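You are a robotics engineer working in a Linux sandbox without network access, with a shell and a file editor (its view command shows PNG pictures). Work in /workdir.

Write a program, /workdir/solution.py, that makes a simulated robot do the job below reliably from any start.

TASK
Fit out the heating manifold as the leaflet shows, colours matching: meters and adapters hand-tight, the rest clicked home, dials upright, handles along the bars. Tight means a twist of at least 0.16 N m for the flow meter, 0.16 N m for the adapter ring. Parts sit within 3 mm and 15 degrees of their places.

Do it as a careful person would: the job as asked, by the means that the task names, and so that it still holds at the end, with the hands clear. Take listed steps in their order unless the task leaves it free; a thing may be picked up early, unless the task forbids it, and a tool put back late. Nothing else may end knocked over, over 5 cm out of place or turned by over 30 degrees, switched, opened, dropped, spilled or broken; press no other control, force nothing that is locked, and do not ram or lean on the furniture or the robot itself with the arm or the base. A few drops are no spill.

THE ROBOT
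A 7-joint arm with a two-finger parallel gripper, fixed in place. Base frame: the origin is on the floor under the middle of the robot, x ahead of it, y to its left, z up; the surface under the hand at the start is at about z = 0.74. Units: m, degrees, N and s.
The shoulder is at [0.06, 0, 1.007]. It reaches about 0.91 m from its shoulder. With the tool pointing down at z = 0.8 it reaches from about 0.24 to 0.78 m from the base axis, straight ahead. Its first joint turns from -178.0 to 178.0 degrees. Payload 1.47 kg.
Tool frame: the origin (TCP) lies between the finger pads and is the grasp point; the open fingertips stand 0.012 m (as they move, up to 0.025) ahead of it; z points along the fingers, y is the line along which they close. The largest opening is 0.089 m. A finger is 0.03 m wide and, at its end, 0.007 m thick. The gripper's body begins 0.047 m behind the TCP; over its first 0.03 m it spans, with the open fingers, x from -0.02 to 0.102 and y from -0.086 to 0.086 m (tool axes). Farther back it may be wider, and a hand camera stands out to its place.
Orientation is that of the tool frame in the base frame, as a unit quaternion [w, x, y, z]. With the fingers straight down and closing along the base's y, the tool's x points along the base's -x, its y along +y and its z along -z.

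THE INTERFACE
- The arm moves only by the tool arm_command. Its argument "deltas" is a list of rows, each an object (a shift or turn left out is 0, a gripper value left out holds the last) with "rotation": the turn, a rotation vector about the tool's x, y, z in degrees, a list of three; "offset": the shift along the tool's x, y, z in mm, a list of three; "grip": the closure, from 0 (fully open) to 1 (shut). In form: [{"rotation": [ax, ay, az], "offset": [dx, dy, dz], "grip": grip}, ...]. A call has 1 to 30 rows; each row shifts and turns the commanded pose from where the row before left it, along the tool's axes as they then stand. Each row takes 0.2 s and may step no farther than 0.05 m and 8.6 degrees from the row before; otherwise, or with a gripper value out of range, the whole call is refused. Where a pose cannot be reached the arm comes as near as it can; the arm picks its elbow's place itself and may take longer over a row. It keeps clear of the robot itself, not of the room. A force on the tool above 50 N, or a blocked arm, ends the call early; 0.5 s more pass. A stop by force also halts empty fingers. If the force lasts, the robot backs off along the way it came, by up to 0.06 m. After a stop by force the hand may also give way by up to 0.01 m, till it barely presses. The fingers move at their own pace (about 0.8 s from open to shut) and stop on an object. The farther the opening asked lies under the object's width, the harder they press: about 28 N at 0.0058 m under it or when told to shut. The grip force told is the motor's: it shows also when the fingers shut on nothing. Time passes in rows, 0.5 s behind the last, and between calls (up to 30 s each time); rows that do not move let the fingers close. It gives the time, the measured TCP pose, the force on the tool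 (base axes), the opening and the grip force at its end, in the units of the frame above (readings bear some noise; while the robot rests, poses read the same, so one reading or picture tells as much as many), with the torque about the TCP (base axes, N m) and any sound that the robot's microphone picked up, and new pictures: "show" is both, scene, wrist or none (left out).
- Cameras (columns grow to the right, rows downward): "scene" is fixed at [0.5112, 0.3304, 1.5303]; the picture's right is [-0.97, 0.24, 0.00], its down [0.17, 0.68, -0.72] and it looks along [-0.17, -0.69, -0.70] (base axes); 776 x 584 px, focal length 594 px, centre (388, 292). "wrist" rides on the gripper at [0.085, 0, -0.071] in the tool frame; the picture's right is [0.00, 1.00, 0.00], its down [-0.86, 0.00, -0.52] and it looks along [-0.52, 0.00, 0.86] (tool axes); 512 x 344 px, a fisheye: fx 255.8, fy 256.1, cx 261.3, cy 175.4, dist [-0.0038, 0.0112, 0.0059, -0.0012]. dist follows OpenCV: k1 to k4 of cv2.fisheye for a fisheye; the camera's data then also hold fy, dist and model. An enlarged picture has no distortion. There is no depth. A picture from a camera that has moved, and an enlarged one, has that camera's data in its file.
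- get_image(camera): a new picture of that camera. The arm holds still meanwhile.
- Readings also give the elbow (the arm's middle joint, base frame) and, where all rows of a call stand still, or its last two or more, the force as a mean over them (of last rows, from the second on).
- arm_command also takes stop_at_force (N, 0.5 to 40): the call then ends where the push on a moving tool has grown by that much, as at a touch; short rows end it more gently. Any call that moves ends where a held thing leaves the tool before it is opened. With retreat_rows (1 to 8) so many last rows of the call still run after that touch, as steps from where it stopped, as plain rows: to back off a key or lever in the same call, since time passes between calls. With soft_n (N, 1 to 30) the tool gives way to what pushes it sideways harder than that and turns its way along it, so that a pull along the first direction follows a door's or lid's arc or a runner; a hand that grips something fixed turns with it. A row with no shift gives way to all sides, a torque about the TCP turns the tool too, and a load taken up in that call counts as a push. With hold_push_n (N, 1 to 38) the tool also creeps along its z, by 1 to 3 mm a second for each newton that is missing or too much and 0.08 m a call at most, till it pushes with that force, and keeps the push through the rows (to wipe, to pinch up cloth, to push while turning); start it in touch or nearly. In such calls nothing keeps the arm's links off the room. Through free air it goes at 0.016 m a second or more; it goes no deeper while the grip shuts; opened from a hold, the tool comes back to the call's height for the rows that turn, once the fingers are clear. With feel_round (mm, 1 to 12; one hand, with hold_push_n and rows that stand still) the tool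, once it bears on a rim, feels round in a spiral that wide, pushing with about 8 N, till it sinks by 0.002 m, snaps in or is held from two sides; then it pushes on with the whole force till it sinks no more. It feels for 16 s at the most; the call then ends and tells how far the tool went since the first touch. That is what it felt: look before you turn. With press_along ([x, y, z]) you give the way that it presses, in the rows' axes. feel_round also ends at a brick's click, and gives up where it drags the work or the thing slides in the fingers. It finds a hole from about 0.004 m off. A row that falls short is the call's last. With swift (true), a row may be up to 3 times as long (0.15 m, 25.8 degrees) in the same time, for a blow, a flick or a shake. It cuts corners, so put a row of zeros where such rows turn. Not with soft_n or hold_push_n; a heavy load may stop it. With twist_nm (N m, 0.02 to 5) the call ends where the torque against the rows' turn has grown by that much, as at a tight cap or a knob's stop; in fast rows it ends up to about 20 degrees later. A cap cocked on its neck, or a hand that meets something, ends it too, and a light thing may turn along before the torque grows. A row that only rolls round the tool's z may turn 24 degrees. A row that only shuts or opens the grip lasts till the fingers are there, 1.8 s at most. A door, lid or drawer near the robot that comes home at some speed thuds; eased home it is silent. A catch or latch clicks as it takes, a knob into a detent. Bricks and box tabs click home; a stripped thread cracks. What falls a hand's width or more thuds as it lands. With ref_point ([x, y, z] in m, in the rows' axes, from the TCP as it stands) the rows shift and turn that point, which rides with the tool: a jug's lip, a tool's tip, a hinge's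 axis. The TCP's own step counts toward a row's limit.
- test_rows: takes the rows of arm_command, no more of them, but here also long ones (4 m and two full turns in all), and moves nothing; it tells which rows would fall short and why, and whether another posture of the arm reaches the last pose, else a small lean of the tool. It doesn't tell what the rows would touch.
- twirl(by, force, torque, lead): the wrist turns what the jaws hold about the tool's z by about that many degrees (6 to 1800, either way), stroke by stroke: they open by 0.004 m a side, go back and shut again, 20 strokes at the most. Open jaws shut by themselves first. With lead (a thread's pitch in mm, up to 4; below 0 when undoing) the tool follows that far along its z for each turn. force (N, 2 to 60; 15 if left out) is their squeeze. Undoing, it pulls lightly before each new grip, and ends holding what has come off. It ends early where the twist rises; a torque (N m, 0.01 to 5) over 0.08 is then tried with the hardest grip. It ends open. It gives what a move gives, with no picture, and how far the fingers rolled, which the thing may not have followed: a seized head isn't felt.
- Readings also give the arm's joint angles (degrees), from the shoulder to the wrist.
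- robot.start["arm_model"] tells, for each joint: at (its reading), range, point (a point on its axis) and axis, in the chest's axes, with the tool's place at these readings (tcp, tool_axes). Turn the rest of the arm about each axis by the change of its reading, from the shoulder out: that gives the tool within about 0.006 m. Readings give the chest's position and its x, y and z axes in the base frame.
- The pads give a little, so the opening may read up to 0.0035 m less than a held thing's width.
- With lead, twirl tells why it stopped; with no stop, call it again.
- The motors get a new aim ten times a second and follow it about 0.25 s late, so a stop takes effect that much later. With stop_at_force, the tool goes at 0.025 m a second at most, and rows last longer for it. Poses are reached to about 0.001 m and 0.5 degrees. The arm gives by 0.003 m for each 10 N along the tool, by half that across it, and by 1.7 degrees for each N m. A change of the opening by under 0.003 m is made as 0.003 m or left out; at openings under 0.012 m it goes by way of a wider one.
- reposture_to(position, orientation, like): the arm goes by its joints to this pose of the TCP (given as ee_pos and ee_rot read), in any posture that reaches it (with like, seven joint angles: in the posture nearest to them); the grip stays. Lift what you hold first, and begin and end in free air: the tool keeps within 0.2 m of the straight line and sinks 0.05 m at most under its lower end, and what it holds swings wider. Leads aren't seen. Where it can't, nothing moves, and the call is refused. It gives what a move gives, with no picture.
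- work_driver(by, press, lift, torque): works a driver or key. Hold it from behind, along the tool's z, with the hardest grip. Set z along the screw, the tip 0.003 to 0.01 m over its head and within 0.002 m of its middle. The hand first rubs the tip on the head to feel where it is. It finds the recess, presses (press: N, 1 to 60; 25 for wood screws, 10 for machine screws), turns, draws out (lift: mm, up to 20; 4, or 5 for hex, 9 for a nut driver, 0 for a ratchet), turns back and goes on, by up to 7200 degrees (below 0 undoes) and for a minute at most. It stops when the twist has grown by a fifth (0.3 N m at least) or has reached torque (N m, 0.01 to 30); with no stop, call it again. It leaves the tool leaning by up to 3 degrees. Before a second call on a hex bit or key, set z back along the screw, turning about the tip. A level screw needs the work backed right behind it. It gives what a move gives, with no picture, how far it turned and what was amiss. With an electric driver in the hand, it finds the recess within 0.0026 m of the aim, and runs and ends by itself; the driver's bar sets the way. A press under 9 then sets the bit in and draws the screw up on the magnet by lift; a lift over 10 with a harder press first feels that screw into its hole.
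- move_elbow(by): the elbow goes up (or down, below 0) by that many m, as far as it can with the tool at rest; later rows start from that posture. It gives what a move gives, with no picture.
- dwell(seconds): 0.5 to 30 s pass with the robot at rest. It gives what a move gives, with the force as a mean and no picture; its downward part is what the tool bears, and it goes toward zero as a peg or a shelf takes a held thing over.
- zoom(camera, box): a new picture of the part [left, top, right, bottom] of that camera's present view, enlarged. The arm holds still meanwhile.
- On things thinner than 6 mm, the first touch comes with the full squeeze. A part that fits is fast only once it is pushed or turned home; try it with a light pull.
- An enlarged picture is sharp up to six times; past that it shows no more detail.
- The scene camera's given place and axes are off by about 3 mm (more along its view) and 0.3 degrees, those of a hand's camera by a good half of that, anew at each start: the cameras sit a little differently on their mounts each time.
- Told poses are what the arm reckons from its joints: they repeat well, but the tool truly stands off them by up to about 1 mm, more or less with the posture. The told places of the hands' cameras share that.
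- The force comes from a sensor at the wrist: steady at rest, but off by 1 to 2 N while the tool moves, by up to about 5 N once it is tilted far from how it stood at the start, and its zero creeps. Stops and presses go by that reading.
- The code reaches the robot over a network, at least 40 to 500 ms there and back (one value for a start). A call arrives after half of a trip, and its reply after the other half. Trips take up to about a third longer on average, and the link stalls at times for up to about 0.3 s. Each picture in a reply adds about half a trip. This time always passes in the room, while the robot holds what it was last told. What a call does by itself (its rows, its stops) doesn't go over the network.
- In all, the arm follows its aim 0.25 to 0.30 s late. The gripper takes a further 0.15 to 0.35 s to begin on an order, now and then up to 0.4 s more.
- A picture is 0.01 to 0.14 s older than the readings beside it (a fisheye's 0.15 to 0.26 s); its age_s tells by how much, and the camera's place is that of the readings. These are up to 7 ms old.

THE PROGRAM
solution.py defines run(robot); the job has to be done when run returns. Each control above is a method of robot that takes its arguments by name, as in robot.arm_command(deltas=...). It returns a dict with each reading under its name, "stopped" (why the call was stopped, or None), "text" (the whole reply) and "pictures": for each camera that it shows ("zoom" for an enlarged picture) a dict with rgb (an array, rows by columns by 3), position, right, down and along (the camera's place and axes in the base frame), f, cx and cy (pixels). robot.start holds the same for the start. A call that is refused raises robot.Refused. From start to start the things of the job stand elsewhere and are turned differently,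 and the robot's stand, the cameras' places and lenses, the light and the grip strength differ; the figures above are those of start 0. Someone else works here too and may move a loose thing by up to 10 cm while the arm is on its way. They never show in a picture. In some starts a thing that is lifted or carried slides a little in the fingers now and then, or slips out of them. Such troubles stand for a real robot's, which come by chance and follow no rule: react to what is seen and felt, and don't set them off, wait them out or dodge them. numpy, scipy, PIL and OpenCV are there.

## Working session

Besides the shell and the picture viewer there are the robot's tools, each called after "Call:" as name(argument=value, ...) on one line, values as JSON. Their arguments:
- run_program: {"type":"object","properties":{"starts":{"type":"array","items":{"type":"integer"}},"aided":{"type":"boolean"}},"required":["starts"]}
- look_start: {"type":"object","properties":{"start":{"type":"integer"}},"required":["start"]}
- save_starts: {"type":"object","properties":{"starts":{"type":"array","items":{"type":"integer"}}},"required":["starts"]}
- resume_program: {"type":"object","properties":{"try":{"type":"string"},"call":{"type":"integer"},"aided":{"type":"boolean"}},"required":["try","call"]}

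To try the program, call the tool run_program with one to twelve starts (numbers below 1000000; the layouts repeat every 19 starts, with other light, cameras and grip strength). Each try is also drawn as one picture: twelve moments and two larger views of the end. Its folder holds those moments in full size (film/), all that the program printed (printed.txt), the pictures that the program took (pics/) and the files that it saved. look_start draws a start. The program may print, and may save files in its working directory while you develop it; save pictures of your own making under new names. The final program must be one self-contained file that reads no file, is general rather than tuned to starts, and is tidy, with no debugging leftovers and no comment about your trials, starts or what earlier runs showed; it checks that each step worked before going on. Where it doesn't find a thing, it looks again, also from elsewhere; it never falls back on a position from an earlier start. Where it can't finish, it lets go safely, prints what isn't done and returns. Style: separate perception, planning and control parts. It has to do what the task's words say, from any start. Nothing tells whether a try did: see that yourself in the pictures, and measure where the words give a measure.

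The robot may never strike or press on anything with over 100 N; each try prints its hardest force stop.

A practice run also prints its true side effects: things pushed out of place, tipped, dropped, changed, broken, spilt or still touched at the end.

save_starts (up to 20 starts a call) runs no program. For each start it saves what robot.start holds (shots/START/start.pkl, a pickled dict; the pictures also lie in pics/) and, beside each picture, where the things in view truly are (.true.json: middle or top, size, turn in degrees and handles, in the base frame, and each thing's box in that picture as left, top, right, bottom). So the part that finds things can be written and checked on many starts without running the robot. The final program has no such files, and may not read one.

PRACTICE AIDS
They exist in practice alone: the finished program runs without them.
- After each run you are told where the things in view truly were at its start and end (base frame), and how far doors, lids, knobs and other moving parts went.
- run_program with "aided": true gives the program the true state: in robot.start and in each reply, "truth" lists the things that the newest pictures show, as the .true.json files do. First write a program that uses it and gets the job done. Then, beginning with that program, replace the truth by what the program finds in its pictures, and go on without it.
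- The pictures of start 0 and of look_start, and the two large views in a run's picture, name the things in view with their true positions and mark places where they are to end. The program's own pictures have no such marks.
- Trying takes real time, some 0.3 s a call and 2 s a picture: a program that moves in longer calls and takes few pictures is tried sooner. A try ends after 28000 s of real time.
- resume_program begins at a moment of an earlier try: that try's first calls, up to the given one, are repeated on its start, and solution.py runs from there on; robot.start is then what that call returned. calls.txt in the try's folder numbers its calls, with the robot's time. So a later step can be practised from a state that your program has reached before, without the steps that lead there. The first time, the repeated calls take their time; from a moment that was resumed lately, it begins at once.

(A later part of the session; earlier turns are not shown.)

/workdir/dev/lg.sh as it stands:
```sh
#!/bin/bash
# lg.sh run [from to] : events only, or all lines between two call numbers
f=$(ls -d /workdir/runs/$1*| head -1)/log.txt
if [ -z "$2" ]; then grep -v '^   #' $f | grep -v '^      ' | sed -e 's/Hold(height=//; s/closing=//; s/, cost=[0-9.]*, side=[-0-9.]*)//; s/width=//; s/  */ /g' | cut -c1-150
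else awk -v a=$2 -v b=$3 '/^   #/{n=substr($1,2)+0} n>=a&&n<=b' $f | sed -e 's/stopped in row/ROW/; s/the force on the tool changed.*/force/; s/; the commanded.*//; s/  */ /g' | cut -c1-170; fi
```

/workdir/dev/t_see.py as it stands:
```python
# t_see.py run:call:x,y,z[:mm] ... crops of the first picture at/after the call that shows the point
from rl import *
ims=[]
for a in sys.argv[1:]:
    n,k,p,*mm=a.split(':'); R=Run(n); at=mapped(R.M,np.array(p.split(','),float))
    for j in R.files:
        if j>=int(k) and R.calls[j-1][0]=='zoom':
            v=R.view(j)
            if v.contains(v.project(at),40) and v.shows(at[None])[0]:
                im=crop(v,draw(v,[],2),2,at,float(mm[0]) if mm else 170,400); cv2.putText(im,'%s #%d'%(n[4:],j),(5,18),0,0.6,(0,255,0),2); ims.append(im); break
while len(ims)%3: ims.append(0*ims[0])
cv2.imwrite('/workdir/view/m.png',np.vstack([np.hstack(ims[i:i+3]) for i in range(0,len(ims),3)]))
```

View /workdir/view/m.png

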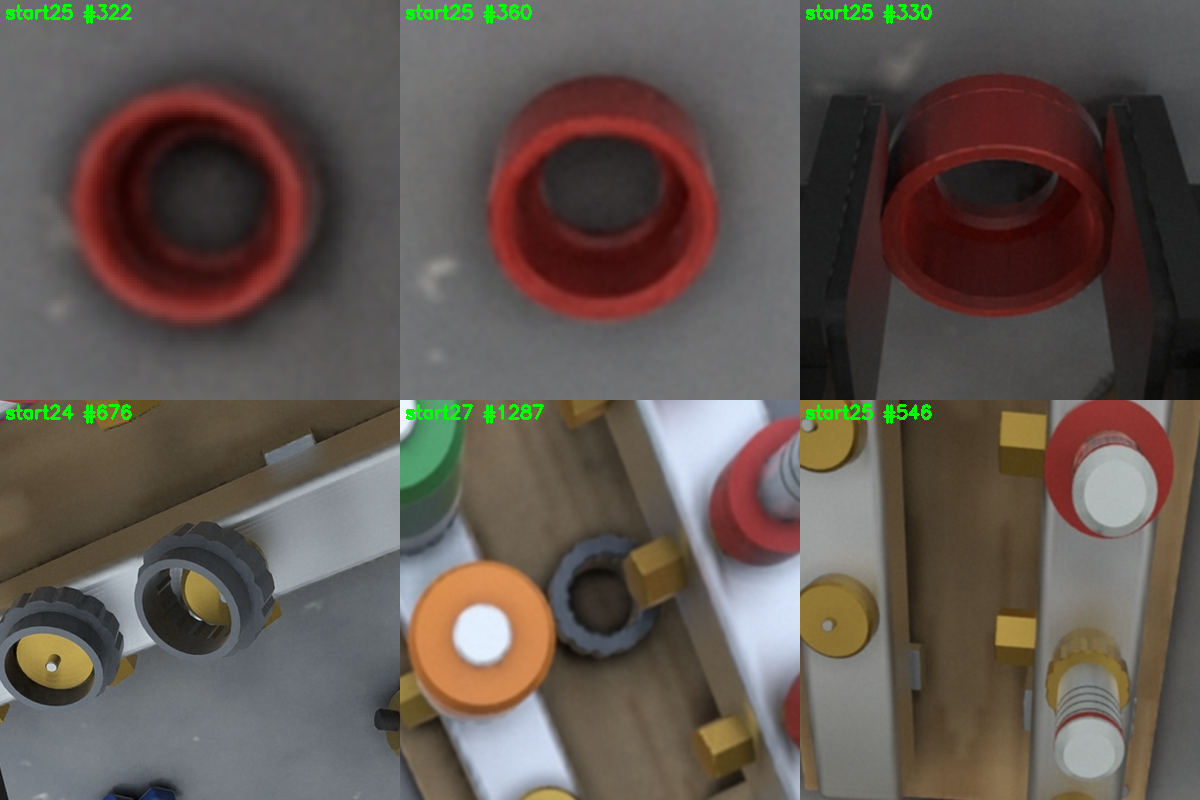

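```bash
cd /workdir/dev; ./lg.sh 019_start25 549 571 | cut -c1-130; python3 t_see.py 019_start25:549:187,-10,16:110 019_start25:553:187,-10,16:110 019_start25:566:187,-10,16:110
```

```text
 #549 zoom
SEAT locking collar on the flow bar at 62 mm call 549 t 1273.0
 #550 t1280 n=8 g=89 [182.2 -11.9 152.8] F [-1.2 -0.2 1.6] Mz -0.05 w88.8 j7 12 
 #551 t1282 n=3 [182. -11.8 118.7] F [-1.4 -0.6 1.4] Mz -0.07 w88.8 j7 11 
 #552 zoom
 sight locking collar [184.2 -9.7 16. ] lean 90 m0.70 moved 0.4 TRUE-est [2.7 0.1 0. ] tilt 90 yaw 135.0(est 135)
 #553 t1292 n=2 g=22 [183.1 -10.4 119. ] F [-1.2 -0.5 1.4] Mz -0.06 w22.0 j7 11 
 #554 t1293 n=2 [184.3 -10.5 117. ] F [-1.4 -0.2 2. ] Mz -0.05 w22.0 j7 10 
 #555 t1298 stop_=5 n=20 [182.9 -10.9 45.4] F [-1.5 -1.1 2. ] Mz -0.07 w21.6 j7 10 ROW 20: force
SETBACK the hand met something on its way down to the locking collar call 555
 #556 t1300 stop_=12 n=8 [182.4 -11. 75.6] F [-1.6 -0.9 1.8] Mz -0.09 w22.0 j7 10 
 #557 t1303 n=6 [183.2 -11.4 157.7] F [-1.3 -0.6 1.6] Mz -0.07 w22.0 j7 11 
 #558 t1305 n=7 g=89 [155.4 -57.2 233.3] F [-1.4 -0.6 1.3] Mz 0.06 w88.8 j7 -1 
 #559 t1306 n=2 [155.6 -57.2 233.1] F [-1.3 -0.6 1.3] Mz 0.07 w88.8 j7 -1 
 #560 zoom
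SEAT locking collar on the flow bar at 62 mm call 560 t 1306.3
SETBACK there is no way to grasp the locking collar call 560
 #561 t1314 stop_=12 n=8 [155.1 -57.4 263.9] F [-0.9 -0.9 1.3] Mz 0.07 w88.8 j7 -0 
 #562 t1315 n=3 g=89 [ 127.9 -103.5 252.2] F [-1. -0.5 1. ] Mz 0.05 w88.8 j7 0 
 #563 t1316 n=2 [ 127.9 -103.8 232.6] F [-1.6 -0.7 1.3] Mz 0.08 w88.8 j7 1 
 #564 zoom
SEAT locking collar on the flow bar at 62 mm call 564 t 1316.5
 #565 t1325 n=7 g=89 [182.8 -12.6 140.7] F [-1.4 -0.7 1.9] Mz -0.06 w88.8 j7 11 
 #566 t1326 n=3 [181.8 -11.6 120.3] F [-0.8 -0.5 1.8] Mz -0.04 w88.8 j7 11 
 #567 zoom
 sight locking collar [184.9 -9.1 16. ] lean 90 m0.69 moved 1.2 TRUE-est [ 2.1 -0.5 0. ] tilt 90 yaw 135.0(est 136)
 #568 t1337 n=2 g=22 [183. -11.7 119.9] F [-1.3 -0.4 1.8] Mz -0.05 w21.6 j7 10 
 #569 t1338 n=2 [183. -11. 120.7] F [-1.2 -0.1 1.8] Mz -0.04 w21.6 j7 10 
 #570 t1343 stop_=5 n=21 [182.8 -10.9 45.8] F [-1.1 -1.9 2.2] Mz -0.09 w21.6 j7 10 ROW 21: force
SETBACK the hand met something on its way down to the locking collar call 570
 #571 t1346 stop_=12 n=8 [182.2 -10.8 75.9] F [-0.8 -0.2 1.5] Mz -0.03 w21.6 j7 10 
```

View /workdir/view/m.png

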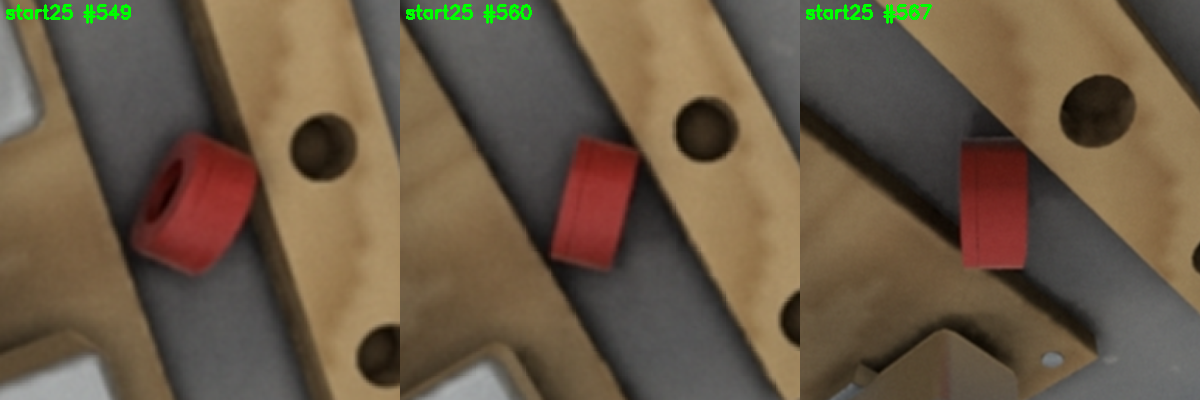

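```bash
cd /workdir; wc -l src/*.py; ls runs | tail -3; cat src/a_geometry.py src/b_models.py
```

```text
   272 src/a_geometry.py
   261 src/b_models.py
   577 src/c_perception.py
   491 src/d_planning.py
   122 src/e_control.py
   508 src/f_job.py
  2231 total
019_start28
019_start29
019_start36
"""Fits out a heating manifold as its leaflet shows.

The file runs from geometry and the models of the things, through perception,
planning and control, to the job itself. Lengths are in millimetres, angles in
degrees, and a pose is a 4 x 4 matrix in the robot's base frame.
"""
import contextlib
import itertools
from dataclasses import dataclass, replace
from functools import cached_property, lru_cache, partial

import cv2
import numpy as np
from numpy.linalg import inv, norm
from scipy.optimize import least_squares
from scipy.spatial import ConvexHull
from scipy.spatial.transform import Rotation


class Setback(Exception):
    """A step did not work; it may be tried again."""


class Missing(Setback):
    """A part is nowhere to be seen."""


# =============================================================================
# Geometry
# =============================================================================

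UP = np.array([0.0, 0.0, 1.0])


def unit(vector):
    return vector / (norm(vector, axis=-1, keepdims=True) + 1e-12)


def ramp(value, low, high):
    """Goes from 0 at `low` to 1 at `high`."""
    return np.clip((value - low) / (high - low), 0, 1)


def wrap(angle):
    return (angle + 180) % 360 - 180


def bearing(vector):
    return np.degrees(np.arctan2(vector[..., 1], vector[..., 0]))


def motion(steps):
    """Poses from rows of a shift (x, y, z) and a rotation vector."""
    steps = np.asarray(steps, float)
    poses = np.zeros(steps.shape[:-1] + (4, 4))
    turns = Rotation.from_rotvec(steps.reshape(-1, 6)[:, 3:], degrees=True)
    poses[..., :3, :3] = turns.as_matrix().reshape(steps.shape[:-1] + (3, 3))
    poses[..., :3, 3] = steps[..., :3]
    poses[..., 3, 3] = 1
    return poses


def steps_of(poses):
    """The inverse of `motion`."""
    turns = Rotation.from_matrix(poses[..., :3, :3].reshape(-1, 3, 3)).as_rotvec(degrees=True)
    return np.concatenate([poses[..., :3, 3], turns.reshape(poses.shape[:-2] + (3,))], -1)


def shift(x=0.0, y=0.0, z=0.0):
    return motion(np.stack(np.broadcast_arrays(x, y, z, 0, 0, 0), -1))


def turn(x=0.0, y=0.0, z=0.0):
    return motion(np.stack(np.broadcast_arrays(0, 0, 0, x, y, z), -1))


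def moved_to(pose, origin):
    """The same orientation at another place."""
    pose = pose + np.zeros(np.shape(origin)[:-1] + (4, 4))
    pose[..., :3, 3] = origin
    return pose


def mapped(pose, points):
    """Points given in the frame `pose`, in that frame's parent."""
    points = np.asarray(points, float)
    if points.ndim == 1:
        return pose[..., :3, :3] @ points + pose[..., :3, 3]
    return points @ pose[..., :3, :3].swapaxes(-1, -2) + pose[..., None, :3, 3]


def nudged(pose, steps, pivot):
    """The pose after small motions that are given in the frame `pivot`."""
    return pivot @ motion(steps) @ (inv(pivot) @ pose)


def lean_of(pose):
    """The angle between a pose's z axis and the vertical."""
    return np.degrees(np.arccos(np.clip(pose[..., 2, 2], -1, 1)))


def grid(*axes):
    return np.stack(np.meshgrid(*axes, indexing="ij"), -1).reshape(-1, len(axes))


def extremes(points):
    """Those of the points that can be the lowest."""
    return points[ConvexHull(points).vertices]


@dataclass
class Block:
    """A box, or with `round` set a cylinder along its z axis."""
    pose: np.ndarray
    half: np.ndarray
    round: bool = False
    colour: str = ""

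    @classmethod
    def spanning(cls, xs, ys, zs, **more):
        ends = np.array([xs, ys, zs], float)
        return cls(shift(*ends.mean(1)), np.abs(ends[:, 1] - ends[:, 0]) / 2, **more)

    @classmethod
    def post(cls, x, y, radius, zs):
        return cls.spanning((x - radius, x + radius), (y - radius, y + radius), zs, round=True)

    @property
    def top(self):
        return self.pose[2, 3] + self.half[2]

    def at(self, pose):
        return Block(pose @ self.pose, self.half, self.round, self.colour)

    def grown(self, margin):
        return Block(self.pose, self.half + margin, self.round, self.colour)

    def distance(self, points):
        """Signed distance from the surface."""
        x, y, z = np.abs(np.moveaxis((points - self.pose[:3, 3]) @ self.pose[:3, :3], -1, 0))
        if self.round:
            beyond = np.stack([np.hypot(x, y) - self.half[0], z - self.half[2]])
        else:
            beyond = np.stack([x - self.half[0], y - self.half[1], z - self.half[2]])
        return np.sqrt((np.maximum(beyond, 0) ** 2).sum(0)) + np.minimum(beyond.max(0), 0)

    def hides(self, points, eye):
        """Whether the box lies between the eye and each point."""
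        back = inv(self.pose)
        start = mapped(back, eye)
        way = mapped(back, points) - start + 1e-9
        near, far = (-self.half - start) / way, (self.half - start) / way
        enters, leaves = np.minimum(near, far).max(-1), np.maximum(near, far).min(-1)
        return (enters < leaves) & (leaves > 0) & (enters < 1 - 0.3 / norm(way, axis=-1))

    def surface(self, spacing):
        """Points on the surface, edges and corners included."""
        points = grid(*[np.linspace(-h, h, int(np.ceil(2 * h / spacing)) + 1) for h in self.half])
        points = points[(np.abs(points) > self.half - 1e-6).any(1)]
        if self.round:
            across = points[:, :2]
            across *= (np.abs(across).max(1) / (norm(across, axis=1) + 1e-9))[:, None]
        return mapped(self.pose, points)


class Lathe:
    """A body of revolution about a vertical axis.

    The outline runs through (radius, height, colour of the next stretch), outward
    along the bottom, up the outside and inward along the top.
    """
    CELL = 0.2

    def __init__(self, outline, x=0.0, y=0.0):
        self.corners = np.array([corner[:2] for corner in outline], float)
        self.colours = [corner[2] if len(corner) > 2 else "" for corner in outline]
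        self.origin = np.array([x, y, 0.0])

    @cached_property
    def section(self):
        size = (self.corners.max(0) / self.CELL).astype(int) + 3
        filled = np.zeros(size[::-1], np.uint8)
        return cv2.fillPoly(filled, [np.round(self.corners / self.CELL).astype(np.int32)], 1) > 0

    def stretches(self):
        return zip(self.corners, np.roll(self.corners, -1, 0), self.colours)

    def ring(self, radius, height, spacing):
        """Points round the axis and the outward directions there."""
        angles = np.linspace(0, 2 * np.pi, max(4, int(2 * np.pi * radius / spacing)), endpoint=False) + height
        outward = np.stack([np.cos(angles), np.sin(angles), 0 * angles], -1)
        return self.origin + radius * outward + height * UP, outward

    def hides(self, points, eye):
        along = np.array([0.9, 1.5, 2.5, 4, 6, 8, 11, 14, 18, 22, 27, 33, 40])[:, None, None]
        probes = points + along * unit(eye - points) - self.origin
        column = np.round(np.hypot(probes[..., 0], probes[..., 1]) / self.CELL + 1).astype(int)
        row = np.round(probes[..., 2] / self.CELL).astype(int)
        rows, columns = self.section.shape
        return (self.section[np.clip(row, 0, rows - 1), np.minimum(column, columns - 1)] & (row >= 0)).any(0)


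class Shape:
    """What a camera sees of a thing: coloured surfaces and edges."""
    SPACING = 2.0

    def __init__(self, lathes, blocks=()):
        self.lathes, self.blocks = list(lathes), list(blocks)

    def hides(self, points, eye):
        return np.any([piece.hides(points, eye) for piece in self.lathes + self.blocks], axis=0)

    @cached_property
    def skin(self):
        """Points of the coloured surfaces in a fixed random order, with normals, areas and colours."""
        patches = []
        for lathe in self.lathes:
            for start, end, colour in lathe.stretches():
                length = norm(end - start)
                rings = int(np.ceil(length / self.SPACING)) if colour else 0
                for share in (np.arange(rings) + 0.5) / max(rings, 1):
                    radius, height = start + share * (end - start)
                    points, outward = lathe.ring(radius, height, self.SPACING)
                    normals = ((end - start)[1] * outward - (end - start)[0] * UP) / length
                    patches.append((points, normals, 2 * np.pi * radius * length / rings, colour))
        for block in self.blocks:
            counts = np.ceil(2 * block.half / self.SPACING).astype(int)
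            for axis, side in itertools.product(range(3), (-1, 1)) if block.colour else ():
                axes = [(np.arange(n) + 0.5) / n * 2 - 1 for n in counts]
                axes[axis] = [side]
                points = mapped(block.pose, grid(*axes) * block.half)
                normals = np.tile(side * block.pose[:3, axis], (len(points), 1))
                patches.append((points, normals, 4 * block.half.prod() / block.half[axis], block.colour))
        columns = [np.concatenate(column) for column in zip(*[
            (points, normals, np.full(len(points), area / len(points)), np.full(len(points), COLOURS.index(colour)))
            for points, normals, area, colour in patches])]
        order = np.random.default_rng(0).permutation(len(columns[0]))
        return [column[order] for column in columns]

    @cached_property
    def creases(self):
        """Points on the sharp edges and the edges' directions there."""
        lines = []
        for lathe in self.lathes:
            for radius, height in lathe.corners[lathe.corners[:, 0] > 0]:
                points, outward = lathe.ring(radius, height, self.SPACING)
                lines.append((points, np.cross(UP, outward)))
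        for block in (block for block in self.blocks if block.colour):
            for axis in range(3):
                axes = [[-h, h] for h in block.half]
                axes[axis] = np.arange(1 - block.half[axis], block.half[axis] - 0.5, self.SPACING)
                points = mapped(block.pose, grid(*axes))
                lines.append((points, np.tile(block.pose[:3, axis], (len(points), 1))))
        return lines

    def edges(self, eye):
        """The creases and outlines that show from `eye`, as points and directions."""
        lines = list(self.creases)
        for lathe in self.lathes:
            toward = (eye - lathe.origin) * [1, 1, 0]
            for (radius, low), (upper, high), _ in lathe.stretches():
                if radius == upper and high - low > 2.5 and norm(toward) > 1.5 * radius:
                    swing = np.degrees(np.arccos(radius / norm(toward)))
                    heights = np.arange(low + 1, high - 0.5, self.SPACING / 2)[:, None] * UP
                    for side in (-swing, swing):
                        foot = lathe.origin + mapped(turn(z=side), radius * unit(toward))
                        lines.append((foot + heights, np.tile(UP, (len(heights), 1))))
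        points, directions = (np.concatenate(column) for column in zip(*lines))
        shown = ~self.hides(points, eye)
        return points[shown], directions[shown]


# =============================================================================
# Models of the things
# =============================================================================

TABLE = 740.0
COLOURS = ["red", "orange", "brass", "green", "blue", "purple", "white", "dark", "rim"]

# The manifold's frame lies on the table between the middle ports, with x along the
# bars toward the vent and y from the return bar to the flow bar.
PORTS = (-62.0, 0.0, 62.0)
VENT_PORT, WELLS, STEMS = 124.0, -112.0, -165.0
FLOW, RETURN = 45.0, -45.0
BAR_TOP = {FLOW: 84.0, RETURN: 52.0}
BENCH = Block.spanning((-660, 560), (-325, 330), (-300, 300))
BACK_OF_BENCH = Block.spanning((-800, 800), (315, 600), (0, 100))
WOODWORK = [Block.spanning((-199.5, 165.5), (-82.5, 82.5), (0, 10.5)),
            Block.spanning((203.4, 237.4), (-84, 128), (0, 18)),
            Block.spanning((-273.5, -239.3), (8, 116), (0, 20))]


def manifold_shape():
    port = [(8.3, 84), (12, 84, "brass"), (12, 95.3, "brass"), (9.8, 95.3, "brass"), (8.3, 93.8)]
    valve = [(0, 52), (13.9, 52, "brass"), (13.9, 62, "brass"), (12.6, 63.3, "brass"), (0, 63.3)]
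    lathes = [Lathe(port, x, FLOW) for x in PORTS + (VENT_PORT,)] + [Lathe(valve, x, RETURN) for x in PORTS]
    blocks = []
    for y, top in BAR_TOP.items():
        well = [(4.35, top), (8.45, top), (8.45, top + 17.4), (5.4, top + 17.4), (4.35, top + 16.4)]
        lathes.append(Lathe(well, WELLS, y))
        blocks += [Block.spanning((-139, 142.5), (y - 17, y + 17), (top - 32, top - 0.5)),
                   Block.spanning((STEMS - 4, STEMS + 4), (y - 4, y + 4), (top + 5, top + 15.8), colour="brass"),
                   Block.spanning((STEMS - 2.8, STEMS + 2.8), (y - 2.8, y + 2.8), (top + 16.9, top + 17), colour="brass")]
    return Shape(lathes, blocks)


def pipework():
    """The bars with all that belongs to them, as blocks to keep clear of."""
    blocks = []
    for y, top in BAR_TOP.items():
        blocks += [Block.spanning((-139, 142.5), (y - 17, y + 17), (top - 34, top)),
                   Block.spanning((-204, -139), (y - 15, y + 15), (top - 34, top - 2)),
                   Block.post(WELLS, y, 8.5, (top, top + 17.5)), Block.post(STEMS, y, 7.5, (top - 2, top + 17))]
        blocks += [Block.spanning((x - 10, x + 10), (y - 32, y), (top - 27, top - 7)) for x in PORTS]
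        blocks += [Block.spanning((x - 11, x + 11), (y - 22, y + 22), (0, top - 12)) for x in (-85, 100)]
    blocks += [Block.post(x, FLOW, 12, (84, 95.5)) for x in PORTS + (VENT_PORT,)]
    return blocks + [Block.post(x, RETURN, 14, (52, 68)) for x in PORTS]


MANIFOLD = manifold_shape()
PIPEWORK = pipework()

# The leaflet's frame lies in the middle of its lower edge, with y up the sheet.
LEAFLET_LEAN = 60.0
SHEET = Block.spanning((-212, 212), (0, 303), (-0.1, 0), colour="white")
PLAN_PANEL = Block.spanning((24, 177), (10.5, 80), (0, 0.1), colour="brass")
PLAN_VALVES = [(82.0, 25.5), (108.0, 25.5), (134.0, 25.5)]


@dataclass
class Hold:
    """A way to pinch a part: at this height on its axis, across it or along the named axis."""
    height: float
    width: float
    closing: str = "across"
    dip: float = 9.0    # how far the fingertips should reach past that point
    cost: float = 0.0
    side: float = 0.0   # how far the point lies off the axis, along x

    @property
    def point(self):
        return np.array([self.side, 0, self.height])

    @property
    def tcp_height(self):
        """How high the TCP is over the part's bottom when it is held so from above."""
        return self.height - self.dip + finger_reach(self.width)


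@dataclass(eq=False)
class Kind:
    """A sort of part. Its frame lies in the middle of its bottom, with z up its axis."""
    name: str
    shape: Shape
    colour: str       # the colour that gives it away ...
    anchor: float     # ... and the height on its axis round which that colour lies
    hull: list        # blocks that hold it
    rests: tuple      # the leans at which it can lie
    holds: list       # the first one is that for fitting it
    count: int = 1
    straddle: float = 0.0  # the opening at which the fingertips bear on it ...
    shoulder: float = 0.0  # ... and at what height
    facings: tuple = ()    # the turns about its axis at which it may be fitted, if not any
    wobble: float = 4.0    # the lean from which it still drops upright

    @cached_property
    def outline(self):
        return np.concatenate([block.surface(4) for block in self.hull])

    @cached_property
    def extremes(self):
        return extremes(self.outline)

    @cached_property
    def height(self):
        return self.outline[:, 2].max()

    @property
    def lies(self):
        """Whether it is likelier to lie than to stand."""
        return self.colour == "brass" or bool(self.shape.blocks)

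    def resting(self, lean):
        """Its pose when it rests at that lean toward x, with its anchor over the origin."""
        pose = turn(y=lean) @ turn(z=90) @ shift(z=-self.anchor)
        return shift(z=-mapped(pose, self.outline)[:, 2].min()) @ pose


def stack(*tiers):
    return [Block.post(0, 0, radius, (low, high)) for radius, low, high in tiers]


def actuator(colour):
    outline = [(0, 10.9, colour), (17.4, 10.9), (17.4, 0, "white"), (21, 0), (21, 10.9, colour), (21, 41.6, colour),
               (18.5, 46.7, colour), (8, 46.7), (8, 49.4, "white"), (0, 49.4)]
    return Kind(f"{colour} actuator", Shape([Lathe(outline)]), colour, 30, stack((21, 0, 47), (8, 47, 50)), (0, 90, 180),
                [Hold(30, 42, dip=14), Hold(25, 50, "z", cost=2)], straddle=21, shoulder=47)


def thermometer(colour):
    outline = [(0, 0), (4, 0), (4, 19.2, colour), (19, 19.2, colour), (19, 30.6, colour), (17.9, 32, colour),
               (16.2, 32, "white"), (0, 32)]
    return Kind(f"{colour} thermometer", Shape([Lathe(outline)]), colour, 25, stack((4, 0, 19), (19, 19, 32)), (0, 49, 90, 180),
                [Hold(26, 38, dip=7)], straddle=27, shoulder=32, facings=(0,))


def handle(colour):
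    bar = Block.spanning((-25.2, 25.2), (-4.7, 4.7), (13.7, 27.2), colour=colour)
    hub = Lathe([(6, 1.4, colour), (7.4, 0, colour), (10.3, 0, colour), (10.3, 14, colour), (6, 14)])
    return Kind(f"{colour} handle", Shape([hub], [bar]), colour, 18, stack((10, 0, 14)) + [bar.grown(0.6)], (0, 108, 180),
                [Hold(22, 10, "y", dip=6), Hold(21, 52, "x", dip=7), Hold(14, 28, "z", cost=3), Hold(4, 20, "x", cost=4),
                 Hold(20.5, 17, "z", cost=3, side=21), Hold(20.5, 17, "z", cost=3, side=-21)], shoulder=28, facings=(0, 180), wobble=12)


METER = Kind("flow meter", Shape([Lathe(
    [(0, 0, "brass"), (6.4, 0, "brass"), (7.9, 1.4, "brass"), (7.9, 11.2, "brass"), (12.6, 11.2, "brass"), (12.6, 23, "brass"),
     (9, 23, "white"), (9, 57.8, "red"), (9, 60.8, "white"), (9, 62.2, "white"), (6.5, 64.9, "white"), (0, 64.9)])]),
    "brass", 15, stack((7.9, 0, 11), (13, 11, 23), (9, 23, 63), (6.5, 63, 65)), (0, 96),
    [Hold(17, 26, dip=5), Hold(44, 18, cost=0.7), Hold(32.5, 65, "z", cost=1.5)], count=3)
VENT = Kind("air vent", Shape([Lathe(
    [(0, 0, "brass"), (6.6, 0, "brass"), (8, 1.5, "brass"), (8, 10.6, "brass"), (13.5, 10.6, "brass"), (16, 13.7, "brass"),
     (16, 46.2, "brass"), (13, 49.2, "brass"), (5, 49.2, "dark"), (5, 57.3, "dark"), (0, 57.3)])]),
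    "brass", 29, stack((7.8, 0, 10), (16, 10, 50), (4.8, 50, 58)), (0, 90),
    [Hold(32, 32, dip=12), Hold(29, 58, "z", cost=1.5)], straddle=14, shoulder=50)
COLLAR = Kind("locking collar", Shape([Lathe(
    [(14.2, 0, "red"), (16.4, 0, "red"), (16.4, 15.8, "red"), (9.3, 15.8), (9.3, 12.9, "red"), (14.2, 12.9)])]),
    "red", 10, stack((16, 0, 16)), (0, 90, 180), [Hold(10, 32, dip=7), Hold(8, 16, "z", cost=2)], count=3, straddle=21.5, shoulder=16, wobble=15)
ADAPTER = Kind("adapter ring", Shape([Lathe(
    [(14.3, 0.4, "rim"), (20.9, 0.4, "dark"), (20.9, 9.9, "dark"), (17, 9.9, "dark"), (17, 18.8, "rim"), (14.3, 18.8, "dark")])]),
    "dark", 10, stack((21, 0, 10), (17, 10, 19)), (0, 90, 114, 180), [Hold(7, 42, dip=5.2), Hold(9.5, 19, "z", cost=2)],
    count=3, wobble=15)
ACTUATORS = {colour: actuator(colour) for colour in ("green", "orange", "purple")}
THERMOMETERS = {FLOW: thermometer("red"), RETURN: thermometer("blue")}
HANDLES = {FLOW: handle("red"), RETURN: handle("blue")}
KINDS = [METER, COLLAR, ADAPTER, *ACTUATORS.values(), VENT, *THERMOMETERS.values(), *HANDLES.values()]


@dataclass(eq=False)
class Part:
    kind: Kind
    pose: np.ndarray
    match: float = 1.0
    age: int = 0   # the number of looks since it was seen

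    @property
    def middle(self):
        return mapped(self.pose, UP * self.kind.height / 2)

    @property
    def upright(self):
        return lean_of(self.pose) < 20

    def pivot(self):
        """A level frame in its middle, with x the way it leans."""
        return moved_to(turn(z=bearing(self.pose[:3, 2])), self.middle)

    def obstacles(self):
        """Blocks that hold it and reach down to the table."""
        blocks = []
        on_end = abs(self.pose[2, 2]) > 0.97
        for block in self.kind.hull:
            level = turn(z=bearing(self.pose[:3, 0 if on_end else 2]))
            points = mapped(inv(level) @ self.pose, block.surface(6))
            low, high = points.min(0), points.max(0)
            blocks.append(Block.spanning(*zip([low[0], low[1], TABLE], high), round=block.round and on_end).at(level))
        return blocks


@dataclass(eq=False)
class Seat:
    """A place on the manifold and the kind of part that belongs there."""
    kind: Kind
    x: float
    y: float
    home: float     # the height of the part's bottom when it is home,
    rest: float     # ... when it rests there unfastened
    mouth: float    # ... and when it first meets the seat
    on: "Seat" = None
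    screwed: bool = False
    filled: bool = False  # a part stands on it,
    done: bool = False    # ... and is fast

    def __str__(self):
        return f"{self.kind.name} on the {'flow' if self.y == FLOW else 'return'} bar at {self.x:.0f} mm"

    def pose(self, manifold, height=None):
        return manifold @ shift(self.x, self.y, self.home if height is None else height)


def seats_in_order(actuator_colours):
    """The leaflet's steps."""
    meters = [Seat(METER, x, FLOW, 85.3, 90.7, 95.3, screwed=True) for x in PORTS]
    collars = [Seat(COLLAR, seat.x, FLOW, 96, 97, 150, on=seat) for seat in meters]
    adapters = [Seat(ADAPTER, x, RETURN, 52.3, 56.5, 63.3, screwed=True) for x in PORTS]
    actuators = [Seat(ACTUATORS[colour], seat.x, RETURN, 62, 63, 71.5, on=seat) for colour, seat in zip(actuator_colours, adapters)]
    vent = Seat(VENT, VENT_PORT, FLOW, 85.3, 87, 95.3)
    thermometers = [Seat(THERMOMETERS[y], WELLS, y, top + 2, top + 8, top + 17.4) for y, top in BAR_TOP.items()]
    handles = [Seat(HANDLES[y], STEMS, y, top + 6, top + 7, top + 17) for y, top in BAR_TOP.items()]
    return meters + collars + adapters + actuators + [vent] + thermometers + handles


THREAD_LEAD, THREAD_TURN = 1.5, 1080.0
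WIDEST = 89.0
LENS = shift(84.8, 0, -70.6) @ turn(y=-31.1) @ turn(z=90)


def finger_reach(opening):
    """How far the fingertips stand ahead of the TCP."""
    return np.sqrt(54.9 ** 2 - (opening / 2 - 9) ** 2) - 29.9


def finger_blocks(opening):
    """The fingers and their linkage in the tool's frame."""
    def link(start, end, width, thickness):
        way = np.subtract(end, start)
        pose = shift(0, *np.add(start, end) / 2) @ turn(x=bearing(way))
        return Block(pose, np.array([width, norm(way) + thickness, thickness]) / 2)

    half, tip = opening / 2, finger_reach(opening)
    joint, pivot = np.array([half + 26, tip - 61]), np.array([35, -91])
    corner = pivot + mapped(turn(z=-19), np.append(joint - pivot, 0))[:2] * 0.96
    finger = [Block.spanning((-15, 15), (half, half + 7), (tip - 40, tip)),
              link((half + 10, tip - 10.5), joint + [1.5, 0], 15, 7), link((half + 11, tip - 46), (20, -76), 31, 13),
              link((half + 11, tip - 46), joint, 20, 13), link(joint, corner, 13, 12), link(corner, pivot, 13, 12)]
    return finger + [block.at(turn(z=180)) for block in finger]


HAND_BODY = [Block.spanning((-21, 21), (-52, 52), (-90, -47)), Block.spanning((-38, 38), (-52, 52), (-170, -90)),
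             Block.spanning((-58, -30), (-18, 18), (-130, -86)), Block.post(0, 0, 44, (-290, -160))]
HAND_CAMERA = [Block.spanning((-14, 14), (-14, 14), (-26, 1)).at(LENS),
               Block.spanning((-6, 6), (0, 75), (-20, -6)).at(LENS)]
```

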